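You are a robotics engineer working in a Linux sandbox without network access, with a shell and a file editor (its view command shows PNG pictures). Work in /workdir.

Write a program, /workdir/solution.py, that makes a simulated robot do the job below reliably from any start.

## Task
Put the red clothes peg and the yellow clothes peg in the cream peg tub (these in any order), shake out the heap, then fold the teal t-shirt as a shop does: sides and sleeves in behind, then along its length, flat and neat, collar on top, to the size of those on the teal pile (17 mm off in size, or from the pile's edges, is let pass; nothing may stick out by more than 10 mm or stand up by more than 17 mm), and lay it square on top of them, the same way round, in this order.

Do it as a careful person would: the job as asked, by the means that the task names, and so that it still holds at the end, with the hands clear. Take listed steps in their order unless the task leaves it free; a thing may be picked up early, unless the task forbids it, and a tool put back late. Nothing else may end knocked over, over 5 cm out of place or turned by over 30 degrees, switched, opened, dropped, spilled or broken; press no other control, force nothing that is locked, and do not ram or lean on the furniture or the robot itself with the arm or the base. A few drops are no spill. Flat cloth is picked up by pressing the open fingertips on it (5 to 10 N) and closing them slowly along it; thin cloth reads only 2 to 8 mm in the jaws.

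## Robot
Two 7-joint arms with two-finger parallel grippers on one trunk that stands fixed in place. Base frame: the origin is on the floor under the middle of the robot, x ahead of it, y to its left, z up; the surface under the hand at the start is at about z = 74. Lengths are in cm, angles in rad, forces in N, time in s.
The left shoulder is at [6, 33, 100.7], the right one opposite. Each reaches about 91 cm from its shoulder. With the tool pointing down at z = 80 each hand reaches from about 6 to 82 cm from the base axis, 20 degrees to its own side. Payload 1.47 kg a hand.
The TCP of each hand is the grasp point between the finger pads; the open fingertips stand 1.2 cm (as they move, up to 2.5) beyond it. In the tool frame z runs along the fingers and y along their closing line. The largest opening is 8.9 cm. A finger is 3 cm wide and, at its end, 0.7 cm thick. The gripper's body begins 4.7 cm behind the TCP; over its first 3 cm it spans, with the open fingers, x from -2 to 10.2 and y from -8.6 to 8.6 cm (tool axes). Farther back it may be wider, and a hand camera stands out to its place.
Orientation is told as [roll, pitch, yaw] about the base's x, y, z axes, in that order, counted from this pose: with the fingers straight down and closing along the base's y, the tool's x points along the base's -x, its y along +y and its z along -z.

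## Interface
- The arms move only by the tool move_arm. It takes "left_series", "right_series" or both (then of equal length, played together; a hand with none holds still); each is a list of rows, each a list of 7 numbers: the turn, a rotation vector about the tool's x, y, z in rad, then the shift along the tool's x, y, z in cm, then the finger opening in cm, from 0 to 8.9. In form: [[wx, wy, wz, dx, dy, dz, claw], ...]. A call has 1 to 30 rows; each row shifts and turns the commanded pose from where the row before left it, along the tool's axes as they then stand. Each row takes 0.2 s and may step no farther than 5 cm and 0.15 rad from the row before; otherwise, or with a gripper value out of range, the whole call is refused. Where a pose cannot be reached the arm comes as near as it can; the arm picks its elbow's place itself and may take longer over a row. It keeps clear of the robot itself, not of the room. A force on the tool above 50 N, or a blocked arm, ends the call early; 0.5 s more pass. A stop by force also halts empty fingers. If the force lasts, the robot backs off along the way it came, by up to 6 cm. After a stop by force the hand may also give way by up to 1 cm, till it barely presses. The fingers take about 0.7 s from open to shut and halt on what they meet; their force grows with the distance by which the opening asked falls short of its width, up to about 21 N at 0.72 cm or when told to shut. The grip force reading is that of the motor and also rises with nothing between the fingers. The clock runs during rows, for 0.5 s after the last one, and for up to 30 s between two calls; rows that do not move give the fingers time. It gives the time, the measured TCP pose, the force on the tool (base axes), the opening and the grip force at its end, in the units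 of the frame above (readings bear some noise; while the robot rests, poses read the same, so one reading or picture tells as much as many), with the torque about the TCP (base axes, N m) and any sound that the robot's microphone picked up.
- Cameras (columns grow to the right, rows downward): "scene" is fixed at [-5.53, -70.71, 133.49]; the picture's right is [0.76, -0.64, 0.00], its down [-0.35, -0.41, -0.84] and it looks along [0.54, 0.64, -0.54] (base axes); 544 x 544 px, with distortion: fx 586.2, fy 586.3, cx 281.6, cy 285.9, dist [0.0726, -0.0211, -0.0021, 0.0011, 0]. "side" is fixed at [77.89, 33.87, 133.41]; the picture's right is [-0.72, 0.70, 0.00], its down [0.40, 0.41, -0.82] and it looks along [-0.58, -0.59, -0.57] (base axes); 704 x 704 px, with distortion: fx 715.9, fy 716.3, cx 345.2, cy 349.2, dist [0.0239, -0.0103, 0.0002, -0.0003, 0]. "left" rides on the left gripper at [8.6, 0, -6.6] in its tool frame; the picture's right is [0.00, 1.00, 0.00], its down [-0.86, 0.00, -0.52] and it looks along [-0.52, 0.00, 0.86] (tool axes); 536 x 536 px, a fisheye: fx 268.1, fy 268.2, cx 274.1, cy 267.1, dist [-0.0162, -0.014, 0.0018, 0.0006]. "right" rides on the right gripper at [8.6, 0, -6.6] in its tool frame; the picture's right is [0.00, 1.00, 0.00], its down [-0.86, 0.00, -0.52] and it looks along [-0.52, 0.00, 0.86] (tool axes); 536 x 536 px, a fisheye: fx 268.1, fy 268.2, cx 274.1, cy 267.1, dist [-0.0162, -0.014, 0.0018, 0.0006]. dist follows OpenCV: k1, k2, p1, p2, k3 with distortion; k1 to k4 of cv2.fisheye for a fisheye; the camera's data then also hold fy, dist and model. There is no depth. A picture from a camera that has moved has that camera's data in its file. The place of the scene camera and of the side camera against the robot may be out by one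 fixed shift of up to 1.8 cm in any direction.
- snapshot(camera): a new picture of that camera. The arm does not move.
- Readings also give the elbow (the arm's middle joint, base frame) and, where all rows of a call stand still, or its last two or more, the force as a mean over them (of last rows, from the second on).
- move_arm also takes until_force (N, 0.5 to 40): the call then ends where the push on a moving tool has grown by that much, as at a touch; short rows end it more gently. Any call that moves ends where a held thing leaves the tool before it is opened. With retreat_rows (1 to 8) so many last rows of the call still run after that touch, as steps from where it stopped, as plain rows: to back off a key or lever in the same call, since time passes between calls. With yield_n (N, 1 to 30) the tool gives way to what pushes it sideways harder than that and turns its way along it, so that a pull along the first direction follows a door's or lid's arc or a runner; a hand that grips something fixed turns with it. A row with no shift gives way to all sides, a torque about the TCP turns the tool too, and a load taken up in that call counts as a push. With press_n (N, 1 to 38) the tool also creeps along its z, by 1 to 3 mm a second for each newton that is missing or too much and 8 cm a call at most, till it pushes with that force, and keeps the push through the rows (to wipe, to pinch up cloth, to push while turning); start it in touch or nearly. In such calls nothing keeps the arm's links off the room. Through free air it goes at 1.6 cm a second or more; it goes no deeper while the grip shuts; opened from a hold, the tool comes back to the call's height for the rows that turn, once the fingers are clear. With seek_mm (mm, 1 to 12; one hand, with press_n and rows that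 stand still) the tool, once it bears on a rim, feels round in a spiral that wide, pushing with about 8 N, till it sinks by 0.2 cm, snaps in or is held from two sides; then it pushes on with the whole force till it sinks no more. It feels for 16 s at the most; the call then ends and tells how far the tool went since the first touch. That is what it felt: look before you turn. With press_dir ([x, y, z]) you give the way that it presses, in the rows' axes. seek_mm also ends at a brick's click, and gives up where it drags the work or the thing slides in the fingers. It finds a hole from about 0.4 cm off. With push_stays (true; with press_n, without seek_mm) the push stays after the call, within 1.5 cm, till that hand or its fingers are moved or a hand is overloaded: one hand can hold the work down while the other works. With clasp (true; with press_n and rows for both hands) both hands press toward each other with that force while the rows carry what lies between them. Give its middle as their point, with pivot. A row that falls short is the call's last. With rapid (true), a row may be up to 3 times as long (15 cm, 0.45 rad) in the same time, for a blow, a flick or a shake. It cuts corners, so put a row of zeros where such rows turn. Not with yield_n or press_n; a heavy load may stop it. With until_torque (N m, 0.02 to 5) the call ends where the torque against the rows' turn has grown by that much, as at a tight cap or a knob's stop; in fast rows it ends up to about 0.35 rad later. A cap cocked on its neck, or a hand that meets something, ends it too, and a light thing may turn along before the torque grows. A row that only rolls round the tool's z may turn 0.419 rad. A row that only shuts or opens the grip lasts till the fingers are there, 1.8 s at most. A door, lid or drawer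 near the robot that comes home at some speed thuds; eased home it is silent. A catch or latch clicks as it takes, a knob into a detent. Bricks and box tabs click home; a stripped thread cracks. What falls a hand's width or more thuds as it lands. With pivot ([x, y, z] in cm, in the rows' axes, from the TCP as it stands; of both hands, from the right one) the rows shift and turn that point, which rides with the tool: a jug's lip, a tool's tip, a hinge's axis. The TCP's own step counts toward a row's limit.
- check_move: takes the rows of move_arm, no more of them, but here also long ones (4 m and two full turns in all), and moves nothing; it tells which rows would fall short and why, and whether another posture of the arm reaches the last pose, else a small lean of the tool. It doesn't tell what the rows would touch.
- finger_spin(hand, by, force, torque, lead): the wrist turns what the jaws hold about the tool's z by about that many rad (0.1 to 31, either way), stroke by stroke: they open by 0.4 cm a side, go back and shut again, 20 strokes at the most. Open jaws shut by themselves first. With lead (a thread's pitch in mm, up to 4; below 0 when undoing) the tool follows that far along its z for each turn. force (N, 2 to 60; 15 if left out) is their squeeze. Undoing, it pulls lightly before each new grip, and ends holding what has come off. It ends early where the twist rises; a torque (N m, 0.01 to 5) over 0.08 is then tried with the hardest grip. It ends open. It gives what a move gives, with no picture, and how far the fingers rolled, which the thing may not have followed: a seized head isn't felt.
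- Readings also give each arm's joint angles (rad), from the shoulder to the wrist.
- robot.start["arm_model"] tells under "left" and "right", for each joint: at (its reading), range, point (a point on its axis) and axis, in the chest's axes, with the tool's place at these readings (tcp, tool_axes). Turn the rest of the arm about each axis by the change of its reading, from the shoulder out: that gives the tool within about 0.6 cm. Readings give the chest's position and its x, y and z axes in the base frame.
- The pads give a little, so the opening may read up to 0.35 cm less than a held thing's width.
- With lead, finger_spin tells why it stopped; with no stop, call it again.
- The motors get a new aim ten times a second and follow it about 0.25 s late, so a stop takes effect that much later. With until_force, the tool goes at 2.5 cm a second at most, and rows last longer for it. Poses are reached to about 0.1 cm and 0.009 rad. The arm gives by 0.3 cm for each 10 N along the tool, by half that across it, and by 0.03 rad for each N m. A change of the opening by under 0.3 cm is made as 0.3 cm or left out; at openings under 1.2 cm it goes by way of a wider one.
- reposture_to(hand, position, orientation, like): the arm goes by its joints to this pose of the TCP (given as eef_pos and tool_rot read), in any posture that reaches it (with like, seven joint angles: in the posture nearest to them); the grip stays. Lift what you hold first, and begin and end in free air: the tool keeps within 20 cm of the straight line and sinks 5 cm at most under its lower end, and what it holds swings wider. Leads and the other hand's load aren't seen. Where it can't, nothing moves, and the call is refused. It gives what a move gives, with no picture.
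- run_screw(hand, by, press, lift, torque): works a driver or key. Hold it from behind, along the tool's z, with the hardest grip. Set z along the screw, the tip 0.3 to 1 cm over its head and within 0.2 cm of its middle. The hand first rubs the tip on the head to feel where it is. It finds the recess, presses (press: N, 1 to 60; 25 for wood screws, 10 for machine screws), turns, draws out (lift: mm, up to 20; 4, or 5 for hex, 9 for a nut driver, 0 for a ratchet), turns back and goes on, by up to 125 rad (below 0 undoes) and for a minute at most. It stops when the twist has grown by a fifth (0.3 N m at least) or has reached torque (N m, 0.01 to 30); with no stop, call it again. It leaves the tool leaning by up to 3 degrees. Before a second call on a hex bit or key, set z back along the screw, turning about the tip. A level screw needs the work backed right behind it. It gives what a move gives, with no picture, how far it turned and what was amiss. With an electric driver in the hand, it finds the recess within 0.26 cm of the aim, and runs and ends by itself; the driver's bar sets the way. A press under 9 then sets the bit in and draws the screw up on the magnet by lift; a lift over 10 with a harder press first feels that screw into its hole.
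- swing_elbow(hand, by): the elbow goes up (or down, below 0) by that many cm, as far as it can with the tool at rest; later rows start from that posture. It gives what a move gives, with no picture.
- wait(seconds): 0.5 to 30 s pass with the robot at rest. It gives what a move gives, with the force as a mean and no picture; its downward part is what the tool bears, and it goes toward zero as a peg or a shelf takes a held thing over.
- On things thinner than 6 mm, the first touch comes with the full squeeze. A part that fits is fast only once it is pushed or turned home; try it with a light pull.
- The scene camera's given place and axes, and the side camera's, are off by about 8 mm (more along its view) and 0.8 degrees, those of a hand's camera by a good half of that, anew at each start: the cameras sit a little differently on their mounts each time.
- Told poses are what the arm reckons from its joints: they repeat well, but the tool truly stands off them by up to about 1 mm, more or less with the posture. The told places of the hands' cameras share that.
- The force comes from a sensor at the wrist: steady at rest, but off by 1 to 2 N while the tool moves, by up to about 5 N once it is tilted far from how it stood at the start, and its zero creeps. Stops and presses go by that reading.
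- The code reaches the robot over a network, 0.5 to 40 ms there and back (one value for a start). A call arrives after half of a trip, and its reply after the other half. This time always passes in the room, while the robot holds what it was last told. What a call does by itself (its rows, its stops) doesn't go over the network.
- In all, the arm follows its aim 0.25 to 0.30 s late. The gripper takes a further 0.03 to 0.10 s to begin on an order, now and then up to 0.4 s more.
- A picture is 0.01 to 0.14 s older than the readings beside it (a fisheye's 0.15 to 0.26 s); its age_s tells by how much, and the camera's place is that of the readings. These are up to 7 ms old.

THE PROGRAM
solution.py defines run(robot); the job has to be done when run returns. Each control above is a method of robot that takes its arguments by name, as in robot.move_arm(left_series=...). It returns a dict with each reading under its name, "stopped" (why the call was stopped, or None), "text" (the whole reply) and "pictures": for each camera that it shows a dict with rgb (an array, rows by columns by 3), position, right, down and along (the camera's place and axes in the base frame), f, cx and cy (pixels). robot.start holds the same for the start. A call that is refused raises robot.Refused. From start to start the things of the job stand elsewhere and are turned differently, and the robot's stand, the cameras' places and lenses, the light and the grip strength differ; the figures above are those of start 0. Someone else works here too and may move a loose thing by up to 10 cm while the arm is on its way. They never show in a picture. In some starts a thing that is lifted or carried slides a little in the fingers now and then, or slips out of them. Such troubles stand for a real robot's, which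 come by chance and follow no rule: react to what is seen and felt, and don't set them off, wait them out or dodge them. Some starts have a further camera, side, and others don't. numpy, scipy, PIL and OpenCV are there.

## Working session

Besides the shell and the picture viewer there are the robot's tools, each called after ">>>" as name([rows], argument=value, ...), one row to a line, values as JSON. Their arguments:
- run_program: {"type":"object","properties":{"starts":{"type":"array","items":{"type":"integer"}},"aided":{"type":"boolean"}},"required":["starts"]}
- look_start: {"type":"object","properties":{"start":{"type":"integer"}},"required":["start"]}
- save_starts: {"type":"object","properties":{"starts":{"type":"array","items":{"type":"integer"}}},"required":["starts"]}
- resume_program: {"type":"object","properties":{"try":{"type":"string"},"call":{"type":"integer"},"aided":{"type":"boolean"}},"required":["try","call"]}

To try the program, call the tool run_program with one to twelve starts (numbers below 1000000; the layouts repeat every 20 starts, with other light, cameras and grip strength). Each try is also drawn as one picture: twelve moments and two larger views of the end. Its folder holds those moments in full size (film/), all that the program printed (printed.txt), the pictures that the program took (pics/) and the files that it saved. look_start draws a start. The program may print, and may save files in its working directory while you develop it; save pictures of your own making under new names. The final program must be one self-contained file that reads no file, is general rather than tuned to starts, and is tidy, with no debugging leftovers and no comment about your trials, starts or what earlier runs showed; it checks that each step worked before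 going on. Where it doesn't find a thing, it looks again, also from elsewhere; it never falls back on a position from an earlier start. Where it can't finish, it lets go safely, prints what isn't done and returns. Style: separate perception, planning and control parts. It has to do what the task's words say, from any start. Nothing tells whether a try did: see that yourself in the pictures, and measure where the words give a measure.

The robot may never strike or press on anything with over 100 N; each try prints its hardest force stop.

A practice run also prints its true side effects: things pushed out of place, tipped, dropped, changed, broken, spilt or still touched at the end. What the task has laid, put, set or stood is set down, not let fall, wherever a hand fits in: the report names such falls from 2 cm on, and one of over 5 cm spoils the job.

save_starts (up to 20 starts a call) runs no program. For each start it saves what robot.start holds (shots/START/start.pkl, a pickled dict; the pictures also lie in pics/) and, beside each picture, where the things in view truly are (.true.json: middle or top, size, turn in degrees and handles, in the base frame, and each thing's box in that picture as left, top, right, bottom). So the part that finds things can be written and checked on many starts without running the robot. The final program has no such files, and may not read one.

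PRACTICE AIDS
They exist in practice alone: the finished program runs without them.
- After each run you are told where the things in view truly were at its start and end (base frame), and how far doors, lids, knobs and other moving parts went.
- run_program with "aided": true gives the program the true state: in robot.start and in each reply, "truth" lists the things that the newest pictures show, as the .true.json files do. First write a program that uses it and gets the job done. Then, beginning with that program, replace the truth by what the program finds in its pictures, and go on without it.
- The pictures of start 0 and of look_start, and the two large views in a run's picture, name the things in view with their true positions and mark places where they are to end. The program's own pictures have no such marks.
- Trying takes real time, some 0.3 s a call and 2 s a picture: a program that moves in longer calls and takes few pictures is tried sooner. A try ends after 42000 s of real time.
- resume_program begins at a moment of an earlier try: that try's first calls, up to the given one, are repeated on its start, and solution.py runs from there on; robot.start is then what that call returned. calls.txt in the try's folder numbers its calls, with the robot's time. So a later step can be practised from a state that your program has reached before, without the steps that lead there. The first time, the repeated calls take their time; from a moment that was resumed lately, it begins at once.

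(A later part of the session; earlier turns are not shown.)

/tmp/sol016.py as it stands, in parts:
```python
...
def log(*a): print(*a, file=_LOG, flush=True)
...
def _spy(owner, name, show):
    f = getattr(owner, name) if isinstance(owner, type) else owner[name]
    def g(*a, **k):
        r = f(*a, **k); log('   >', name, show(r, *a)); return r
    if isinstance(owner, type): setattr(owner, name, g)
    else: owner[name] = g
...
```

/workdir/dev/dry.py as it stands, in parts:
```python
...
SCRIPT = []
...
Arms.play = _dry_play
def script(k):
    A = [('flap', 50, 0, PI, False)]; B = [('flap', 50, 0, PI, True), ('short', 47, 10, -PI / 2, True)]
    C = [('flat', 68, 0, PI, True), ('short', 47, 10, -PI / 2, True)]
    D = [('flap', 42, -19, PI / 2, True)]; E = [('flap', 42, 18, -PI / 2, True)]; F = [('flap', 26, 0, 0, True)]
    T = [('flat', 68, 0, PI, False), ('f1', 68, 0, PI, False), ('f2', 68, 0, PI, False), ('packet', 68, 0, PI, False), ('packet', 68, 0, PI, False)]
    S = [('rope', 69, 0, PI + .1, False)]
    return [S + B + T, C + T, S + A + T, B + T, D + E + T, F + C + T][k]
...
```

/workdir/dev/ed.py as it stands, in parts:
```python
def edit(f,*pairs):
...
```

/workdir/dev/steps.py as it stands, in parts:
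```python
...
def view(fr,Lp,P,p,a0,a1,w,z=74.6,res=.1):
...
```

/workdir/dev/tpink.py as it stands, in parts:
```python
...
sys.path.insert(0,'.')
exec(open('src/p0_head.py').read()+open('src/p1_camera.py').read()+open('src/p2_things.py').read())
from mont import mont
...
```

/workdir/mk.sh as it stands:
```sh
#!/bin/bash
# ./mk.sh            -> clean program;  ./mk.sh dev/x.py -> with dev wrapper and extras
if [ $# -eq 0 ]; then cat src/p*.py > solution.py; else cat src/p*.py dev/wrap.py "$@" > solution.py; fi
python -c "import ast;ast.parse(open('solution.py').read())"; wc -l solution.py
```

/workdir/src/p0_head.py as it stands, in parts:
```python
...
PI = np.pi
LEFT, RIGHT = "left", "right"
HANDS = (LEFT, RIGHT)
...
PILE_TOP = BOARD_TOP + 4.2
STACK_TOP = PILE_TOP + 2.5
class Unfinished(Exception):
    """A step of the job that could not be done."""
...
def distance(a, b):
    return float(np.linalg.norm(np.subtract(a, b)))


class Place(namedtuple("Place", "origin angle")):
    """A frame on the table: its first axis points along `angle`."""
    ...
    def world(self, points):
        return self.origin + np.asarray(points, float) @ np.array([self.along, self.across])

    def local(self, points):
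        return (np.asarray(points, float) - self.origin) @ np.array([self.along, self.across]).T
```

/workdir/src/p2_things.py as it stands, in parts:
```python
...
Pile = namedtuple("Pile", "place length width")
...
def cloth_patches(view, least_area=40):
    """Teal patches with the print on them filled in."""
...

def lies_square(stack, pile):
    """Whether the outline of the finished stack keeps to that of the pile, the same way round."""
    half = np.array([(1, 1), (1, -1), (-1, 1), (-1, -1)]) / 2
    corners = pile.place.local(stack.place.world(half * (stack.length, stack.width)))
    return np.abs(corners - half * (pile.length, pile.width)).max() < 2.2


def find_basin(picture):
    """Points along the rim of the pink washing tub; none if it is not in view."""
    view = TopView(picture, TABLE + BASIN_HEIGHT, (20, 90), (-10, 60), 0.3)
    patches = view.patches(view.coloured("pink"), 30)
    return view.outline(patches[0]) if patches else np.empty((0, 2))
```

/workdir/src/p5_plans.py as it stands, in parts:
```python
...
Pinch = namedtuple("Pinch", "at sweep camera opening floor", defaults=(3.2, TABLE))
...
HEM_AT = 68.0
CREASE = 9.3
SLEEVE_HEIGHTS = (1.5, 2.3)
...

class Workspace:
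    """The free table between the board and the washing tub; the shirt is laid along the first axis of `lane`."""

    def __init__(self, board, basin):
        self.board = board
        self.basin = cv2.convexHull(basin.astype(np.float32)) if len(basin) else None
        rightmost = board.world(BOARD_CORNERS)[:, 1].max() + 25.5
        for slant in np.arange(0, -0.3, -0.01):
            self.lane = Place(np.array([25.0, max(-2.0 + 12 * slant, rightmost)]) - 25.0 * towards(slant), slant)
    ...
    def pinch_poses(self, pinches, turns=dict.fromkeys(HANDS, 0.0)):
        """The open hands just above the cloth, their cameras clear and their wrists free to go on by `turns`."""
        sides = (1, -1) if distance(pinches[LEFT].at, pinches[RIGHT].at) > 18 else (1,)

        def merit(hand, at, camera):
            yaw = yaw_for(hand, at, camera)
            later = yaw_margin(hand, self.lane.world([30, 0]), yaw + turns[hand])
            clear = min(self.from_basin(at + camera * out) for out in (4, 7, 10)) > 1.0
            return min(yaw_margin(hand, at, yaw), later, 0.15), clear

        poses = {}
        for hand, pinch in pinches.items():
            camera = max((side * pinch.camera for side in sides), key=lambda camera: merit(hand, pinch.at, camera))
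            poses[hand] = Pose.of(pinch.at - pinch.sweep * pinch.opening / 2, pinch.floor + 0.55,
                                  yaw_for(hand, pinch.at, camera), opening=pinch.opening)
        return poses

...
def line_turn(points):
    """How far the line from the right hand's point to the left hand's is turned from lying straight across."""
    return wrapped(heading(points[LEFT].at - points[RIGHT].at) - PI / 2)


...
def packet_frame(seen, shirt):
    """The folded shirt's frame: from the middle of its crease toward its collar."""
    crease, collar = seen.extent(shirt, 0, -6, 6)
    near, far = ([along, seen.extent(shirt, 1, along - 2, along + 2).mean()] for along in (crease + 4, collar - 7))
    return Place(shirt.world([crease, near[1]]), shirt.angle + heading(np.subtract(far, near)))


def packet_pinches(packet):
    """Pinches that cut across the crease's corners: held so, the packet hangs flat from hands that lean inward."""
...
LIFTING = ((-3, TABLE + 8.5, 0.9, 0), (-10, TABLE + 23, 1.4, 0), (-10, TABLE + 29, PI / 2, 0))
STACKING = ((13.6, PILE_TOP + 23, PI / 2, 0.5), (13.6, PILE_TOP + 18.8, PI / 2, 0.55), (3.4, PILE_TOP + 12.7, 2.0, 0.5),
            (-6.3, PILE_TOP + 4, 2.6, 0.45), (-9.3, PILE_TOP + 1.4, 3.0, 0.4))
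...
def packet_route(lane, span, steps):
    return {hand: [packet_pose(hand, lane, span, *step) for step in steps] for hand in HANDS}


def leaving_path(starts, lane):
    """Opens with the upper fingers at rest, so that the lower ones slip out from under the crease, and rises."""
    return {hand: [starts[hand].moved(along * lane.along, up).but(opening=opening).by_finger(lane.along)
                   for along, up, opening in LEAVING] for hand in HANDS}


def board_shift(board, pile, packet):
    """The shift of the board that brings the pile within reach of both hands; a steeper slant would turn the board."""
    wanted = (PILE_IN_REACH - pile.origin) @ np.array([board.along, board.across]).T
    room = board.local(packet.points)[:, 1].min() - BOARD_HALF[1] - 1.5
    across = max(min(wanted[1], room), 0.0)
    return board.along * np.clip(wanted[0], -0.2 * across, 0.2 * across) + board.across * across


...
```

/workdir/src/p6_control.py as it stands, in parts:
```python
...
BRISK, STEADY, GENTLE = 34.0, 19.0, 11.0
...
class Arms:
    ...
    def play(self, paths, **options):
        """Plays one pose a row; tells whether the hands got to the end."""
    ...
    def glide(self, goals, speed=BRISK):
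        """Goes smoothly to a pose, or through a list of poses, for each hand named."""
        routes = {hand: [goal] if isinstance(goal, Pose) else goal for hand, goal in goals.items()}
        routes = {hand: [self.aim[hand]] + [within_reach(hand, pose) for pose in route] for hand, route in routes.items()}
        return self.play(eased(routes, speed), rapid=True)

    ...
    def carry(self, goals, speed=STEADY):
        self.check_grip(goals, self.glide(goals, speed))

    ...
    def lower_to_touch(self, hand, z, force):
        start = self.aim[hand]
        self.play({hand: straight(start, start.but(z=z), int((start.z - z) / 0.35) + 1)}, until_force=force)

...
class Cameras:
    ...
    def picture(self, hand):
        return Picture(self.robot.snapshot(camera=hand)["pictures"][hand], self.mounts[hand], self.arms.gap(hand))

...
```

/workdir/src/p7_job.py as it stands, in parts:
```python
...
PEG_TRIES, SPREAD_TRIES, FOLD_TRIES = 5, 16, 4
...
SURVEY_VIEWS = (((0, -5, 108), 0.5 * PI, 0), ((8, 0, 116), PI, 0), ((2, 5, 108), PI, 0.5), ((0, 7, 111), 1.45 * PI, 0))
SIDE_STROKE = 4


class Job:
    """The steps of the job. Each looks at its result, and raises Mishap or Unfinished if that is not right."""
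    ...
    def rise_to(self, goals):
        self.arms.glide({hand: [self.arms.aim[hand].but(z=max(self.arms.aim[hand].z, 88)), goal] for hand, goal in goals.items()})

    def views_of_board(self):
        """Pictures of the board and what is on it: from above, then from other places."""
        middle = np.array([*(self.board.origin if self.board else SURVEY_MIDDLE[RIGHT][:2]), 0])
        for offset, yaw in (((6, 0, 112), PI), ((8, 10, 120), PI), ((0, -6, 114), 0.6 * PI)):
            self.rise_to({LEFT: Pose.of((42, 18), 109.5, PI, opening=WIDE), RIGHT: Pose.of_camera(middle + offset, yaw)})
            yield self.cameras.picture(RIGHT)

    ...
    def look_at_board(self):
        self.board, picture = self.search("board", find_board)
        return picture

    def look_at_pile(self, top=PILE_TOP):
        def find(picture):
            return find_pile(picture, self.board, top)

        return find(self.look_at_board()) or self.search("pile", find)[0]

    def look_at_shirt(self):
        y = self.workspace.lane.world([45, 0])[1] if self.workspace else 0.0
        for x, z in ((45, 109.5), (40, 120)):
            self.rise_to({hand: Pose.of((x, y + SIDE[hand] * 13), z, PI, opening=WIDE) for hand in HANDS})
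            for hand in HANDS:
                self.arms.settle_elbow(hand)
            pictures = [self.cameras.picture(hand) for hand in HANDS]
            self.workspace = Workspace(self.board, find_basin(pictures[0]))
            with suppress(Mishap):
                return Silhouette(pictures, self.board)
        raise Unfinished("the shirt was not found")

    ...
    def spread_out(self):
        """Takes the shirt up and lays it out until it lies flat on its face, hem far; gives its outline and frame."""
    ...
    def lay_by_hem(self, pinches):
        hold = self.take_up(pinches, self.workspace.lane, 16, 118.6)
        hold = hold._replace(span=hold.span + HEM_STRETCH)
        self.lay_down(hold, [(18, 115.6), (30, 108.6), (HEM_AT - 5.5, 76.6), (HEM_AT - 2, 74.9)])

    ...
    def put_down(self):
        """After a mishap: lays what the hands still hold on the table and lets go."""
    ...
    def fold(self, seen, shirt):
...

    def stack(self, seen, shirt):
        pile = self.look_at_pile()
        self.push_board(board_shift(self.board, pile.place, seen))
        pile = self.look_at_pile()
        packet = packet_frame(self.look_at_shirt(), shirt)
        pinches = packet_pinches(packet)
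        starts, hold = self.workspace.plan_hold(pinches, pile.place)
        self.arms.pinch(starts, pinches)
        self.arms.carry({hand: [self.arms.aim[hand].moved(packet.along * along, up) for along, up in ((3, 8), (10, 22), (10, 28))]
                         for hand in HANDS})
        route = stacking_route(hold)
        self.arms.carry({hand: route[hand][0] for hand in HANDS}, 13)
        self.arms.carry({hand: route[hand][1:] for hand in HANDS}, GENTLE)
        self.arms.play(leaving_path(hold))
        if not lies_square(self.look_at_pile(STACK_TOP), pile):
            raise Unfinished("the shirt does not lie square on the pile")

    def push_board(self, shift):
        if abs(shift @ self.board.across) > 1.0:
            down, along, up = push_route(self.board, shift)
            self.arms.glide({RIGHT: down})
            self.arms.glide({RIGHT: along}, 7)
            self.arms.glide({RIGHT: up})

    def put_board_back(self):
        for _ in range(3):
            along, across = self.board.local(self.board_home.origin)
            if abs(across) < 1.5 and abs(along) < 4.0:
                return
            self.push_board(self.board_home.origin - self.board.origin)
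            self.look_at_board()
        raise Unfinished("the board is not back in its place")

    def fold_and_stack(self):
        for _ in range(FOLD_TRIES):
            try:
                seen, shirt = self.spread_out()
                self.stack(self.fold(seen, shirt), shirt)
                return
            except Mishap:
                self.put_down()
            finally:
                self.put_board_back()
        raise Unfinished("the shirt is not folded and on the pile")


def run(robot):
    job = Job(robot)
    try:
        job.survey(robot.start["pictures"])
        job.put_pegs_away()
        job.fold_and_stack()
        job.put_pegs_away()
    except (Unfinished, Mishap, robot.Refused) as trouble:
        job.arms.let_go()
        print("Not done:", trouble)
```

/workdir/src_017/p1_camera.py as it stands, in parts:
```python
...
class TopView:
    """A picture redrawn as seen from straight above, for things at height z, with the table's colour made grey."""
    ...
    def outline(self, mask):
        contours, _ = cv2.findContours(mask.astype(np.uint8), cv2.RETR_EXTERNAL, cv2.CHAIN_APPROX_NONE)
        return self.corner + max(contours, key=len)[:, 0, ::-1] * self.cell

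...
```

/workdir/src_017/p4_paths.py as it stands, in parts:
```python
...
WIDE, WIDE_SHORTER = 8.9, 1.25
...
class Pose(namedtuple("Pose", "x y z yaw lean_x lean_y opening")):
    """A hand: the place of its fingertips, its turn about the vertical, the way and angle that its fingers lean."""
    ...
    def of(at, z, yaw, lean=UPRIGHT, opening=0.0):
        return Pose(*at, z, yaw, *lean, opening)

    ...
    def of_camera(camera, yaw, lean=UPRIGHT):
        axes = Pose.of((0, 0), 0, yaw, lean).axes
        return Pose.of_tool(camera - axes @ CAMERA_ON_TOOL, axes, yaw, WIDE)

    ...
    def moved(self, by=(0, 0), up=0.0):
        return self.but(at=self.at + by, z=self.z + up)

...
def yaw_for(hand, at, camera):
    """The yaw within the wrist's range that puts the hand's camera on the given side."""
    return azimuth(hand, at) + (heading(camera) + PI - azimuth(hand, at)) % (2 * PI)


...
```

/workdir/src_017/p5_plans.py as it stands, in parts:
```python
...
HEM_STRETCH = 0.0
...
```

View /workdir/pics/t.png

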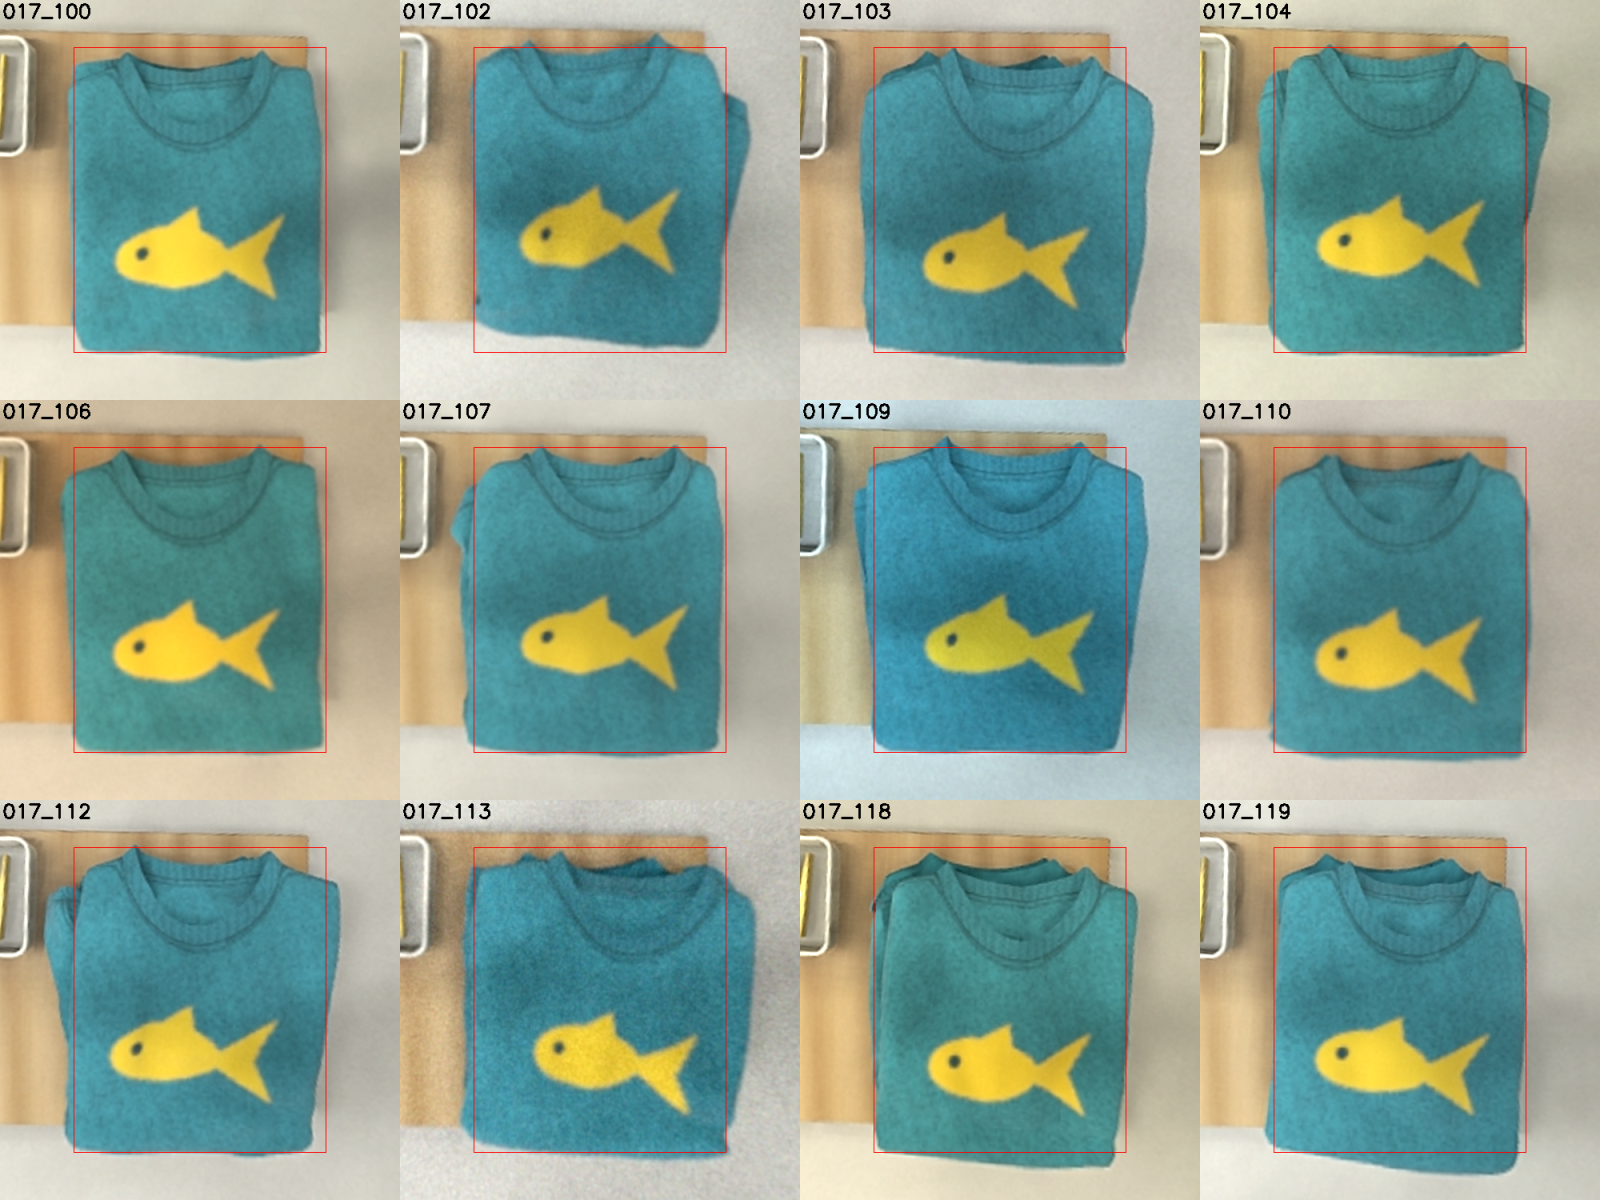

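```bash
cd /workdir && cat > /tmp/ed2.py <<'EOF'
exec(open('dev/ed.py').read())
edit('src/p2_things.py',
("def lies_square(stack, pile):", "def find_basin(", '''def pile_outline(pictures, pile, top):
    """The outline that pictures taken from above the pile's corners agree on, and so free of parallax."""
    x, y = pile.place.origin
    views = [TopView(picture, top - 2.2, (x - 20, x + 20), (y - 18, y + 18), 0.1) for picture in pictures]
    masks = [(cloth_patches(view, 250) or [~view.seen])[0] | ~view.seen for view in views]
    return views[0].outline(np.all(masks, 0) & np.any([view.seen for view in views], 0))


def squared_up(pile, outline):
    """The pile with its frame and size fitted to the straight sides of its outline."""
    along, across = pile.place.local(outline).T
    beside = np.abs(along) < 0.3 * pile.length
    (slope_a, left), (slope_b, right) = (np.polyfit(along[side], across[side], 1) for side in (beside & (across > 0), beside & (across < 0)))
    frame = Place(pile.place.world([0, (left + right) / 2]), pile.place.angle + (slope_a + slope_b) / 2)
    along, across = frame.local(outline).T
    near, far = np.median(along[(along < 0) & (np.abs(across) < 0.3 * pile.width)]), along.max()
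    return Pile(Place(frame.world([(near + far) / 2, 0]), frame.angle), far - near, left - right)


def overhang(outline, pile):
    """How far an outline reaches beyond the pile's edges at most."""
    return float((np.abs(pile.place.local(outline)) - np.array([pile.length, pile.width]) / 2).max())


'''))
edit('src/p5_plans.py',
("STACKING = ((13.6, PILE_TOP + 23, PI / 2, 0.5), (13.6, PILE_TOP + 18.8, PI / 2, 0.55), (3.4, PILE_TOP + 12.7, 2.0, 0.5),",
 "STACKING = ((13.6, PILE_TOP + 23, PI / 2, 0.55), (13.6, PILE_TOP + 18.8, PI / 2, 0.55), (3.4, PILE_TOP + 12.7, 2.0, 0.5),"),
("CREASE = 9.3", "CREASE = 9.2"),
("def board_shift(", '''def pat_poses(pile):
    """The right hand's places above the stack for patting it flat where the sleeves lie."""
    spots = ((0.3, 5.6), (3.3, 5.6), (3.3, -5.6), (0.3, -5.6))
    return [Pose.of(pile.world(spot), STACK_TOP + 1.3, pile.angle + PI / 2, opening=5.4) for spot in spots]


def corner_views(pile):
    """The right hand's poses with its camera above the pile's near right corner and its far left one."""
    corner = np.array([pile.length, pile.width]) / 2
    return [Pose.of_camera(np.r_[pile.place.world(side * corner), PILE_TOP + 29], pile.place.angle + yaw)
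            for side, yaw in ((-1, PI / 2), (1, PI))]


def board_shift('''))
edit('src/p7_job.py',
("SIDE_STROKE = 4\n", "SIDE_STROKE = 2\nMOST_OVERHANG = 1.3\n"),
("    def look_at_shirt(self):", '''    def trace_pile(self, pile, top):
        pictures = []
        for pose in corner_views(pile):
            self.rise_to({RIGHT: pose})
            pictures.append(self.cameras.picture(RIGHT))
        return pile_outline(pictures, pile, top)

    def look_at_shirt(self):'''),
("        hold = hold._replace(span=hold.span + HEM_STRETCH)\n", ""),
("    def stack(self, seen, shirt):", "    def push_board(", '''    def stack(self, seen, shirt):
        """Lays the folded shirt on the pile and pats it flat; tells whether it lies square."""
        pile = self.look_at_pile()
        self.push_board(board_shift(self.board, pile.place, seen))
        pile = self.look_at_pile()
        pile = squared_up(pile, self.trace_pile(pile, PILE_TOP))
        self.carry_packet(packet_frame(self.look_at_shirt(), shirt), pile.place)
        self.rise_to({LEFT: PARKED_LEFT})
        for pose in pat_poses(pile.place):
            self.arms.glide({RIGHT: pose}, STEADY)
            self.arms.lower_to_touch(RIGHT, PILE_TOP + 0.6, 8)
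            self.arms.glide({RIGHT: pose}, STEADY)
        return overhang(self.trace_pile(pile, STACK_TOP), pile) < MOST_OVERHANG

    def carry_packet(self, packet, pile):
        pinches = packet_pinches(packet)
        self.arms.pinch(self.workspace.pinch_poses(pinches), pinches)
        left, right = (self.arms.aim[hand].at for hand in HANDS)
        span = distance(left, right)
        self.arms.carry(packet_route(Place((left + right) / 2, line_turn(self.arms.aim)), span, LIFTING))
        self.arms.carry(packet_route(pile, span, STACKING[:1]), 13)
        self.arms.carry(packet_route(pile, span, STACKING[1:]), GENTLE)
        self.arms.play(leaving_path(self.arms.aim, pile))

    def take_off_pile(self):
        """Takes the shirt back to the table by its crease."""
        pile = self.look_at_pile(STACK_TOP)
        place = pile.place
        pinch = Pinch(place.world([3.2 - pile.length / 2, 0]), place.along, -place.across, 5.0, PILE_TOP + 0.6)
        self.arms.pinch({RIGHT: pinch_pose(RIGHT, pinch, pinch.camera)}, {RIGHT: pinch})
        self.arms.carry({RIGHT: [self.arms.aim[RIGHT].moved(place.along * along, up) for along, up in ((3, 8), (10, 22), (10, 38))]})
        self.put_down()

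'''),
("    def fold_and_stack(self):", "def run(robot):", '''    def fold_and_stack(self):
        on_pile = False
        for _ in range(FOLD_TRIES):
            try:
                if on_pile:
                    self.take_off_pile()
                    on_pile = False
                seen, shirt = self.spread_out()
                if self.stack(self.fold(seen, shirt), shirt):
                    return
                on_pile = True
            except Mishap:
                self.put_down()
            finally:
                self.put_board_back()
        raise Unfinished("the shirt does not lie square on the pile" if on_pile else "the shirt is not folded and on the pile")


'''),
("{LEFT: Pose.of((42, 18), 109.5, PI, opening=WIDE), RIGHT:", "{LEFT: PARKED_LEFT, RIGHT:"),
("SIDE_STROKE = 2\n", "PARKED_LEFT = Pose.of((42, 18), 109.5, PI, opening=WIDE)\nSIDE_STROKE = 2\n"),
)
edit('src/p5_plans.py',
("""            poses[hand] = Pose.of(pinch.at - pinch.sweep * pinch.opening / 2, pinch.floor + 0.55,
                                  yaw_for(hand, pinch.at, camera), opening=pinch.opening)
""", "            poses[hand] = pinch_pose(hand, pinch, camera)\n"),
("class Workspace:", '''def pinch_pose(hand, pinch, camera):
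    return Pose.of(pinch.at - pinch.sweep * pinch.opening / 2, pinch.floor + 0.55, yaw_for(hand, pinch.at, camera), opening=pinch.opening)


class Workspace:'''))
EOF
python /tmp/ed2.py && cat > dev/dry2.py <<'EOF'

exec(open('/workdir/dev/dry.py').read().split("def script(k)")[0])
def main(p):
    job = Job(p); job.look_at_board(); job.board_home = job.board
    SCRIPT[:] = [('packet', 68, 0, PI, False)] * 2
    seen = job.look_at_shirt(); shirt = Place(job.workspace.lane.world([68, 0]), job.workspace.lane.angle + PI)
    try: log('result', job.stack(seen, shirt))
    finally: job.put_board_back()
_pat = pat_poses
pat_poses = lambda p: _pat(p)[:1]
_spy(globals(), 'squared_up', lambda r, *a: r)
_spy(globals(), 'overhang', lambda r, *a: r)
BUDGET = 1200
EOF
./mk.sh dev/dry2.py && python dev/mock.py 18 && tail -22 /tmp/mock_start18/log.txt | cut -c1-200
```

```text
1439 solution.py
#18 t=22.2 rt=0 n=5 _fake_look/look_at_shirt L[45.0, 11.0, 112.0] F[0.0, 0.0, 0.0] g8.9 e[10, 28, 130] R[45.0, -15.0, 112.0] F[0.0, 0.0, 0.0] g8.9 e[7, -23, 129]  
#19 t=22.2 rt=0 reposture right [-1.312, -0.461, 0.73, 2.149, 0.309, 1.358, 2.436] -> [-1.312, -0.461, 0.73, 2.149, 0.309, 1.358, 2.436] [7.01, -22.89, 128.69] [0. 0. 0.]
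#20 snap left _fake_look/look_at_shirt 
#21 snap right _fake_look/look_at_shirt 
   > packet_frame (Place(origin=array([46.05, -2.03]), angle=np.float64(3.141592653589793)), 'len', array([-0. , 21.6]), array([ 0. , 21.6]), 'w', array([-9.22,  9.22]), array([-9.22,  9.22]))
#22 t=25.1 rt=0 n=12 stack/carry_packet L[46.0, 5.7, 86.0] F[0.0, 0.0, 0.0] g5.6 e[10, 28, 130] R[46.0, -9.7, 86.0] F[0.0, 0.0, 0.0] g5.6 e[7, -23, 129]  
#23 t=27.0 rt=0 n=7 stack/carry_packet L[43.7, 4.5, 86.0] F[0.0, 0.0, 0.0] g0.3 e[10, 28, 130] R[43.7, -8.6, 86.0] F[0.0, 0.0, 0.0] g0.3 e[7, -23, 129]  
#24 t=29.3 rt=0 n=9 stack/carry_packet L[33.7, 5.6, 105.2] F[0.0, 0.0, 0.0] g0.3 e[10, 28, 130] R[33.7, -9.6, 105.2] F[0.0, 0.0, 0.0] g0.3 e[7, -23, 129]  
#25 t=34.4 rt=0 n=23 stack/carry_packet L[52.7, -49.7, 103.8] F[0.0, 0.0, 0.0] g0.3 e[10, 28, 130] R[50.9, -64.4, 103.8] F[0.0, 0.0, 0.0] g0.3 e[7, -23, 129]  
#26 t=38.1 rt=0 n=16 stack/carry_packet L[30.4, -46.6, 82.4] F[0.0, 0.0, 0.0] g0.3 e[10, 28, 130] R[28.8, -61.2, 82.7] F[0.0, 0.0, 0.0] g0.3 e[7, -23, 129]  
#27 t=39.8 rt=0 n=6 stack/carry_packet L[30.1, -45.9, 91.6] F[0.0, 0.0, 0.0] g5.0 e[10, 28, 130] R[28.1, -62.1, 92.4] F[0.0, 0.0, 0.0] g5.0 e[7, -23, 129]  
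#28 t=42.5 rt=0 n=11 stack L[42.0, 18.0, 112.0] F[0.0, 0.0, 0.0] g8.9 e[10, 28, 130]  
#29 t=44.0 rt=0 n=5 stack R[40.7, -50.0, 85.2] F[0.0, 0.0, 0.0] g5.4 e[7, -23, 129]  
#30 t=46.5 rt=0 n=10 stack R[40.7, -50.0, 82.0] F[0.0, 0.0, 0.0] g5.4 e[7, -23, 129] until_force=8  
#31 t=47.6 rt=0 n=3 stack R[40.7, -50.0, 85.2] F[0.0, 0.0, 0.0] g5.4 e[7, -23, 129]  
#32 t=48.9 rt=0 n=4 stack/trace_pile R[28.1, -54.9, 101.4] F[0.0, 0.0, 0.0] g8.9 e[7, -23, 129]  
#33 snap right stack/trace_pile 
#34 t=51.0 rt=0 n=8 stack/trace_pile R[43.9, -46.4, 101.4] F[0.0, 0.0, 0.0] g8.9 e[7, -23, 129]  
#35 snap right stack/trace_pile 
   > overhang -0.000561710157557016
result True
END 2
```

```bash
cd /workdir && sed -i 's/STACK_TOP + 1.3, pile.angle/STACK_TOP + 1.8, pile.angle/' src/p5_plans.py && python - <<'EOF'
a=open('/workdir/dev/dry.py').read().split("def script(k)")[0]
b=open('/workdir/dev/dry2.py').read()
b=b[b.index('def main(p):'):]
open('/workdir/dev/dry2.py','w').write(a+b)
EOF
./mk.sh dev/dry2.py && python dev/mock.py 18 && tail -3 /tmp/mock_start18/log.txt | cut -c1-200
```

```text
1464 solution.py
   > overhang -0.000561710157557016
result True
END 2
```

>>> run_program(starts=[18,13,3,6])

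```text
start 18: the program ran to its end; ended at 70 s after 40 calls; force stops 0; side effects: none; picture: runs/018_start18/film.png
truly, at the start (base frame, cm): red clothes peg middle [41.1, -43.3, 75.6], turned -83.0 degrees; peg tub top [52.7, -45.8, 75.2], turned -87.0 degrees; yellow clothes peg middle [41.3, -48.8, 75.6], turned -83.0 degrees; teal t-shirt middle [48.1, -12.3, 77.0], its own corners (two of the hem, then the upper outer ends) [[55.2, -11.5, 74.2], [49.7, -12.1, 74.1], [44.5, -2.1, 74.1], [54.1, -19.8, 74.1]], the middle of its top edge [39.5, -9.6, 74.4], 20% lying open; folded teal t-shirt middle [46.0, -64.2, 77.9], turned -86.0 degrees; plywood shirt board middle [46.2, -57.6, 74.4], turned -87.0 degrees; folded teal t-shirt middle [47.2, -63.6, 75.8], turned -89.0 degrees; cream peg tub middle [52.7, -45.8, 76.8], turned -87.0 degrees
truly, at the end (base frame, cm): red clothes peg middle [39.1, -43.5, 75.6], turned -90.0 degrees; peg tub top [50.3, -47.8, 75.2], turned -92.0 degrees; yellow clothes peg middle [38.7, -49.0, 75.6], turned -90.0 degrees; teal t-shirt middle [48.9, -34.2, 76.2], its own corners (two of the hem, then the upper outer ends) [[57.0, -24.4, 74.2], [51.1, -27.1, 74.4], [42.1, -24.7, 74.1], [54.6, -40.8, 74.1]], the middle of its top edge [39.8, -32.2, 74.4], 23% lying open; cream peg tub middle [50.3, -47.8, 76.8], turned -92.0 degrees; plywood shirt board middle [42.6, -58.3, 74.4], turned -94.0 degrees; folded teal t-shirt middle [41.7, -64.9, 77.9], turned -92.0 degrees; folded teal t-shirt middle [42.7, -64.9, 75.8], turned -95.0 degrees; pink washing tub middle [68.0, 22.6, 77.5], turned -2.0 degrees

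start 13: the program ran to its end; ended at 39 s after 25 calls; force stops 0; side effects: none; picture: runs/018_start13/film.png
truly, at the start (base frame, cm): red clothes peg middle [37.2, -38.1, 75.6], turned -92.0 degrees; peg tub top [48.3, -42.3, 75.2], turned -96.0 degrees; yellow clothes peg middle [37.6, -42.8, 75.6], turned 75.0 degrees; teal t-shirt middle [43.1, -7.2, 77.0], its own corners (two of the hem, then the upper outer ends) [[50.2, -6.5, 74.2], [44.7, -7.1, 74.1], [39.5, 2.9, 74.1], [49.1, -14.8, 74.1]], the middle of its top edge [34.5, -4.6, 74.4], 20% lying open; folded teal t-shirt middle [38.9, -59.6, 77.9], turned -95.0 degrees; folded teal t-shirt middle [39.9, -59.8, 75.8], turned -97.0 degrees; plywood shirt board middle [40.1, -53.0, 74.4], turned -96.0 degrees; cream peg tub middle [48.3, -42.3, 76.8], turned -96.0 degrees; pink washing tub middle [63.4, 26.5, 77.5], turned -8.0 degrees
truly, at the end (base frame, cm): red clothes peg middle [38.5, -38.3, 75.6], turned -92.0 degrees; peg tub top [49.6, -42.6, 75.2], turned -97.0 degrees; yellow clothes peg middle [38.8, -43.0, 75.6], turned 74.0 degrees; teal t-shirt middle [40.5, -27.3, 76.1], its own corners (two of the hem, then the upper outer ends) [[50.4, -18.6, 74.2], [42.8, -21.4, 74.2], [35.1, -16.4, 74.1], [45.2, -35.8, 74.1]], the middle of its top edge [31.9, -23.6, 74.4], 24% lying open; cream peg tub middle [49.6, -42.6, 76.8], turned -97.0 degrees; plywood shirt board middle [41.3, -53.3, 74.4], turned -97.0 degrees; folded teal t-shirt middle [40.0, -59.8, 77.9], turned -95.0 degrees; folded teal t-shirt middle [41.0, -60.0, 75.8], turned -98.0 degrees; pink washing tub middle [63.4, 26.5, 77.5], turned -8.0 degrees
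CRASH

start 3: the program ran to its end; ended at 72 s after 40 calls; force stops 0; side effects: none; picture: runs/018_start3/film.png
truly, at the start (base frame, cm): red clothes peg middle [44.7, -38.7, 75.6], turned 154.0 degrees; peg tub top [55.5, -43.3, 75.2], turned -91.0 degrees; yellow clothes peg middle [44.0, -45.5, 75.6], turned -87.0 degrees; teal t-shirt middle [48.1, -7.3, 77.0], its own corners (two of the hem, then the upper outer ends) [[55.2, -6.5, 74.2], [49.7, -7.1, 74.1], [44.5, 2.9, 74.1], [54.1, -14.8, 74.1]], the middle of its top edge [39.5, -4.6, 74.4], 20% lying open; folded teal t-shirt middle [47.6, -61.3, 77.9], turned -90.0 degrees; folded teal t-shirt middle [48.6, -61.0, 75.8], turned -93.0 degrees; plywood shirt board middle [48.3, -54.6, 74.4], turned -91.0 degrees; cream peg tub middle [55.5, -43.3, 76.8], turned -91.0 degrees
truly, at the end (base frame, cm): red clothes peg middle [43.7, -39.7, 75.6], turned 144.0 degrees; peg tub top [54.1, -44.3, 75.2], turned -96.0 degrees; yellow clothes peg middle [42.4, -45.5, 75.6], turned -92.0 degrees; teal t-shirt middle [50.2, -29.6, 76.3], its own corners (two of the hem, then the upper outer ends) [[59.0, -19.7, 74.2], [52.4, -23.2, 74.2], [44.3, -19.2, 74.1], [55.7, -38.1, 74.1]], the middle of its top edge [41.4, -26.9, 74.4], 25% lying open; cream peg tub middle [54.1, -44.3, 76.8], turned -96.0 degrees; plywood shirt board middle [45.9, -55.0, 74.4], turned -96.0 degrees; folded teal t-shirt middle [44.6, -61.5, 77.9], turned -95.0 degrees; folded teal t-shirt middle [45.6, -61.7, 75.8], turned -98.0 degrees; pink washing tub middle [59.5, 29.5, 77.5], turned 14.0 degrees

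start 6: the program ran to its end; ended at 68 s after 39 calls; force stops 0; side effects: none; picture: runs/018_start6/film.png
truly, at the start (base frame, cm): red clothes peg middle [40.2, -32.0, 75.6], turned -91.0 degrees; peg tub top [51.4, -36.0, 75.2], turned -95.0 degrees; yellow clothes peg middle [39.7, -37.4, 75.6], turned -91.0 degrees; teal t-shirt middle [49.9, 0.3, 77.0], its own corners (two of the hem, then the upper outer ends) [[42.8, -0.5, 74.2], [48.3, 0.1, 74.1], [53.5, -9.9, 74.1], [43.9, 7.8, 74.1]], the middle of its top edge [58.5, -2.4, 74.4], 20% lying open; folded teal t-shirt middle [42.2, -53.4, 77.9], turned -94.0 degrees; folded teal t-shirt middle [43.2, -53.5, 75.8], turned -97.0 degrees; plywood shirt board middle [43.3, -46.8, 74.4], turned -95.0 degrees; cream peg tub middle [51.4, -36.0, 76.8], turned -95.0 degrees
truly, at the end (base frame, cm): red clothes peg middle [40.3, -32.2, 75.6], turned -92.0 degrees; peg tub top [51.4, -36.4, 75.2], turned -96.0 degrees; yellow clothes peg middle [39.7, -37.7, 75.6], turned -92.0 degrees; teal t-shirt middle [49.9, 0.3, 77.0], its own corners (two of the hem, then the upper outer ends) [[42.8, -0.5, 74.2], [48.3, 0.1, 74.1], [53.5, -9.9, 74.1], [43.9, 7.8, 74.1]], the middle of its top edge [58.5, -2.4, 74.4], 20% lying open; cream peg tub middle [51.4, -36.4, 76.8], turned -96.0 degrees; plywood shirt board middle [43.2, -47.1, 74.4], turned -96.0 degrees; folded teal t-shirt middle [42.0, -53.7, 77.9], turned -95.0 degrees; folded teal t-shirt middle [43.0, -53.9, 75.8], turned -98.0 degrees
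```

```bash
cd /workdir && tail -22 runs/018_start13/log.txt | cut -c1-220; for s in 18 3 6; do echo == $s; grep -h "carry_packet\|squared\|overhang\|find_pile\|Mishap\| stack " runs/018_start$s/log.txt | cut -c1-250; done
```

```text
#25 snap right put_board_back/look_at_board 
   > find_board Place(origin=array([ 41.48, -53.27]), angle=np.float64(-0.1147870658213437))
Traceback (most recent call last):
  File "solution.py", line 1423, in run
    try: main(Proxy(robot))
         ~~~~^^^^^^^^^^^^^^
  File "solution.py", line 1458, in main
    try: log('result', job.stack(seen, shirt))
                       ~~~~~~~~~^^^^^^^^^^^^^
  File "solution.py", line 1284, in stack
    self.carry_packet(packet_frame(self.look_at_shirt(), shirt), pile.place)
                      ~~~~~~~~~~~~^^^^^^^^^^^^^^^^^^^^^^^^^^^^^
  File "solution.py", line 1401, in g
    r = f(*a, **k); log('   >', name, show(r, *a)); return r
  File "solution.py", line 843, in packet_frame
    crease, collar = seen.extent(shirt, 0, -6, 6)
                     ~~~~~~~~~~~^^^^^^^^^^^^^^^^^
  File "solution.py", line 512, in extent
    raise Mishap("the shirt does not lie where it should")
<run_path>.Mishap: the shirt does not lie where it should

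END 468
== 18
   > find_pile Pile(place=Place(origin=array([ 46.45, -64.67]), angle=0.0605319582547262), length=np.float64(22.50416039257018), width=np.float64(18.570480305375884))
   > find_pile Pile(place=Place(origin=array([ 43.98, -41.58]), angle=0.032775338663331786), length=np.float64(22.52232693402581), width=np.float64(19.042224710466485))
   > squared_up Pile(place=Place(origin=array([ 43.66, -41.89]), angle=np.float64(0.05372744852289578)), length=np.float64(22.80461815643152), width=np.float64(18.015124881143986))
#22 t=33.3 rt=9 n=13 stack/carry_packet L[46.9, 9.7, 86.0] F[0.2, 0.2, 0.3] g5.51 e[15, 29, 129] R[42.5, -5.1, 86.0] F[0.1, 0.0, 0.2] g5.48 e[14, -29, 129]  
#23 t=35.3 rt=6 n=7 stack/carry_packet L[44.3, 9.1, 86.0] F[0.0, 0.2, 0.1] g0.0 e[13, 29, 129] R[40.6, -3.3, 86.0] F[0.2, -0.4, 0.3] g0.0 e[13, -29, 129]  
#24 t=37.6 rt=9 n=9 stack/carry_packet L[35.0, 13.1, 105.1] F[0.0, 0.2, 0.2] g0.0 e[-3, 36, 129] R[30.7, -1.5, 105.2] F[-0.2, -0.2, 0.1] g0.0 e[-5, -38, 128]  
#25 t=42.5 rt=22 n=21 stack/carry_packet L[55.3, -33.7, 103.7] F[0.3, 0.3, 0.0] g0.0 e[20, 12, 116] R[56.2, -48.5, 103.9] F[0.0, 0.2, 0.2] g0.0 e[7, -39, 130]  
#26 t=46.2 rt=15 n=16 stack/carry_packet L[33.3, -35.5, 82.7] F[0.1, 0.1, -0.1] g0.0 e[15, 8, 115] R[34.1, -49.4, 82.7] F[0.2, 0.1, 0.2] g0.0 e[-2, -39, 129]  
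#27 t=48.1 rt=7 n=6 stack/carry_packet L[32.6, -34.6, 92.4] F[0.2, -0.2, 0.3] g4.96 e[14, 11, 119] R[33.4, -50.3, 92.4] F[0.1, 0.2, -0.1] g5.05 e[-9, -36, 126]  
#28 t=50.5 rt=7 n=9 stack L[41.9, 18.1, 111.9] F[-0.2, 0.1, 0.0] g8.87 e[3, 36, 130]  
#29 t=52.1 rt=6 n=5 stack R[43.6, -36.3, 85.7] F[0.0, 0.1, -0.2] g5.31 e[7, -34, 130]  
#30 t=54.9 rt=8 n=11 stack R[43.6, -36.3, 82.0] F[0.0, -0.1, 0.0] g5.31 e[10, -34, 130] until_force=8  
#31 t=56.1 rt=5 n=3 stack R[43.7, -36.2, 85.8] F[-0.1, -0.1, 0.1] g5.31 e[7, -34, 130]  
   > overhang -0.15799601569974087
== 3
   > find_pile Pile(place=Place(origin=array([ 47.75, -61.53]), angle=0.0), length=np.float64(22.5), width=np.float64(18.449996948242188))
   > find_pile Pile(place=Place(origin=array([ 44.29, -38.49]), angle=-0.0624195450050891), length=np.float64(22.662030598729523), width=np.float64(18.81641392116231))
   > squared_up Pile(place=Place(origin=array([ 44.36, -38.7 ]), angle=np.float64(-0.03439763129612934)), length=np.float64(22.517849494697927), width=np.float64(17.81170104658914))
#22 t=34.7 rt=15 n=13 stack/carry_packet L[46.2, 13.4, 85.9] F[-0.1, 0.0, -0.2] g5.48 e[13, 30, 130] R[42.0, -1.4, 85.9] F[0.1, -0.4, 0.5] g5.48 e[5, -16, 125]  
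#23 t=36.7 rt=7 n=7 stack/carry_packet L[43.7, 13.0, 86.0] F[0.0, 0.1, -0.1] g0.0 e[11, 30, 130] R[40.1, 0.5, 85.9] F[0.3, 0.0, -0.1] g0.0 e[4, -16, 125]  
#24 t=39.1 rt=10 n=9 stack/carry_packet L[34.4, 16.7, 105.2] F[-0.2, 0.0, 0.2] g0.0 e[-4, 37, 128] R[30.1, 2.2, 105.3] F[0.1, -0.2, 0.2] g0.0 e[-13, -21, 120]  
#25 t=44.1 rt=22 n=22 stack/carry_packet L[56.9, -31.7, 103.8] F[-0.5, 0.1, -0.2] g0.0 e[22, 12, 115] R[56.2, -46.5, 104.0] F[0.0, -0.3, 0.1] g0.0 e[8, -32, 130]  
#26 t=47.9 rt=17 n=16 stack/carry_packet L[34.5, -31.4, 82.7] F[-0.2, 0.0, 0.1] g0.0 e[18, 12, 118] R[34.2, -45.3, 82.6] F[0.1, -0.3, 0.1] g0.0 e[5, -25, 129]  
#27 t=49.9 rt=7 n=6 stack/carry_packet L[34.0, -30.4, 92.4] F[-0.1, -0.2, 0.0] g5.0 e[16, 15, 122] R[33.5, -46.2, 92.2] F[0.1, -0.2, 0.1] g4.96 e[1, -18, 126]  
#28 t=52.1 rt=9 n=8 stack L[42.0, 18.1, 112.0] F[-0.3, -0.3, 0.3] g8.76 e[3, 34, 130]  
#29 t=53.8 rt=6 n=5 stack R[44.9, -33.1, 85.8] F[0.2, -0.2, 0.5] g5.28 e[9, -19, 127]  
#30 t=56.6 rt=10 n=11 stack R[44.9, -33.1, 82.0] F[-0.1, -0.3, 0.4] g5.28 e[11, -19, 127] until_force=8  
#31 t=57.8 rt=5 n=3 stack R[44.8, -33.1, 85.7] F[0.2, 0.0, 0.1] g5.28 e[9, -19, 127]  
   > overhang -0.007883531464063509
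== 6
   > find_pile Pile(place=Place(origin=array([ 42.58, -53.38]), angle=-0.07827097935105022), length=np.float64(22.20826517804627), width=np.float64(18.37591622251329))
   > find_pile Pile(place=Place(origin=array([ 43.84, -38.94]), angle=-0.09066075205242262), length=np.float64(22.16315142555969), width=np.float64(18.374235254271834))
   > squared_up Pile(place=Place(origin=array([ 43.77, -39.07]), angle=np.float64(-0.0886396562983104)), length=np.float64(22.316375555608474), width=np.float64(18.104188327071334))
#21 t=29.2 rt=11 n=13 stack/carry_packet L[46.2, 14.3, 86.0] F[0.0, 0.1, 0.2] g5.52 e[13, 31, 130] R[41.8, -0.6, 86.0] F[0.2, 0.1, 0.1] g5.72 e[10, -22, 128]  
#22 t=31.2 rt=6 n=7 stack/carry_packet L[43.7, 13.8, 86.0] F[0.3, 0.0, -0.2] g0.0 e[11, 31, 130] R[39.8, 1.2, 86.0] F[0.1, -0.4, -0.3] g0.0 e[10, -22, 128]  
#23 t=33.5 rt=10 n=9 stack/carry_packet L[34.4, 17.8, 105.2] F[0.3, 0.1, -0.7] g0.0 e[-5, 33, 128] R[30.0, 3.1, 105.3] F[0.9, 1.0, -0.3] g0.0 e[5, -43, 129]  
#24 t=38.7 rt=19 n=23 stack/carry_packet L[56.6, -32.7, 103.7] F[0.3, 0.0, -0.6] g0.0 e[23, 14, 116] R[55.2, -47.6, 103.9] F[1.4, 0.9, -0.8] g0.0 e[0, -55, 120]  
#25 t=42.5 rt=14 n=16 stack/carry_packet L[34.4, -31.1, 82.7] F[0.4, -0.1, -0.5] g0.0 e[20, 13, 118] R[33.2, -45.2, 82.6] F[0.8, 0.2, -0.7] g0.0 e[-14, -48, 116]  
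#26 t=44.2 rt=5 n=6 stack/carry_packet L[33.8, -30.0, 92.4] F[0.2, 0.1, -0.8] g5.04 e[18, 16, 122] R[32.5, -46.1, 92.3] F[1.0, -0.1, -0.7] g5.0 e[-18, -47, 113]  
#27 t=46.5 rt=8 n=8 stack L[42.0, 18.0, 112.0] F[0.3, 0.0, -0.3] g8.76 e[2, 32, 130]  
#28 t=48.8 rt=7 n=5 stack R[44.5, -33.5, 85.7] F[0.3, 0.0, 0.0] g5.32 e[8, -40, 130]  
#29 t=52.4 rt=11 n=11 stack R[44.6, -33.6, 82.1] F[0.0, -0.2, 0.1] g5.32 e[11, -35, 130] until_force=8  
#30 t=53.7 rt=4 n=3 stack R[44.5, -33.4, 85.8] F[-0.1, -0.3, 0.0] g5.32 e[8, -40, 130]  
   > overhang -0.5722226148002338
```

```bash
cd /workdir && cat > dev/b3.py <<'EOF'

def dev_views(self, pile):
    for off in ((2, -7, 104), (2, 7, 104), (11, 0, 104)):
        self.arms.glide({RIGHT: Pose.of_camera(np.array([*pile.place.origin, 0]) + off, PI)})
        self.cameras.picture(RIGHT)
Job.dev_views = dev_views
_spy(globals(), 'squared_up', lambda r, *a: r)
_spy(globals(), 'overhang', lambda r, *a: r)
_tp = Job.trace_pile
def trace_pile(self, pile, top):
    o = _tp(self, pile, top); n = self.arms.robot.n
    pickle.dump(dict(outline=o, pile=(tuple(pile.place), pile.length, pile.width)), open(f'p{n:03d}.pk', 'wb'))
    if top == STACK_TOP: self.dev_views(pile)
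    return o
Job.trace_pile = trace_pile
_cp = Job.carry_packet
def carry_packet(self, packet, pile):
    _cp(self, packet, pile); self.look_at_board()
Job.carry_packet = carry_packet
BUDGET = 8400
EOF
./mk.sh dev/b3.py; rm -rf src_019; cp -r src src_019
```

```text
1446 solution.py
```

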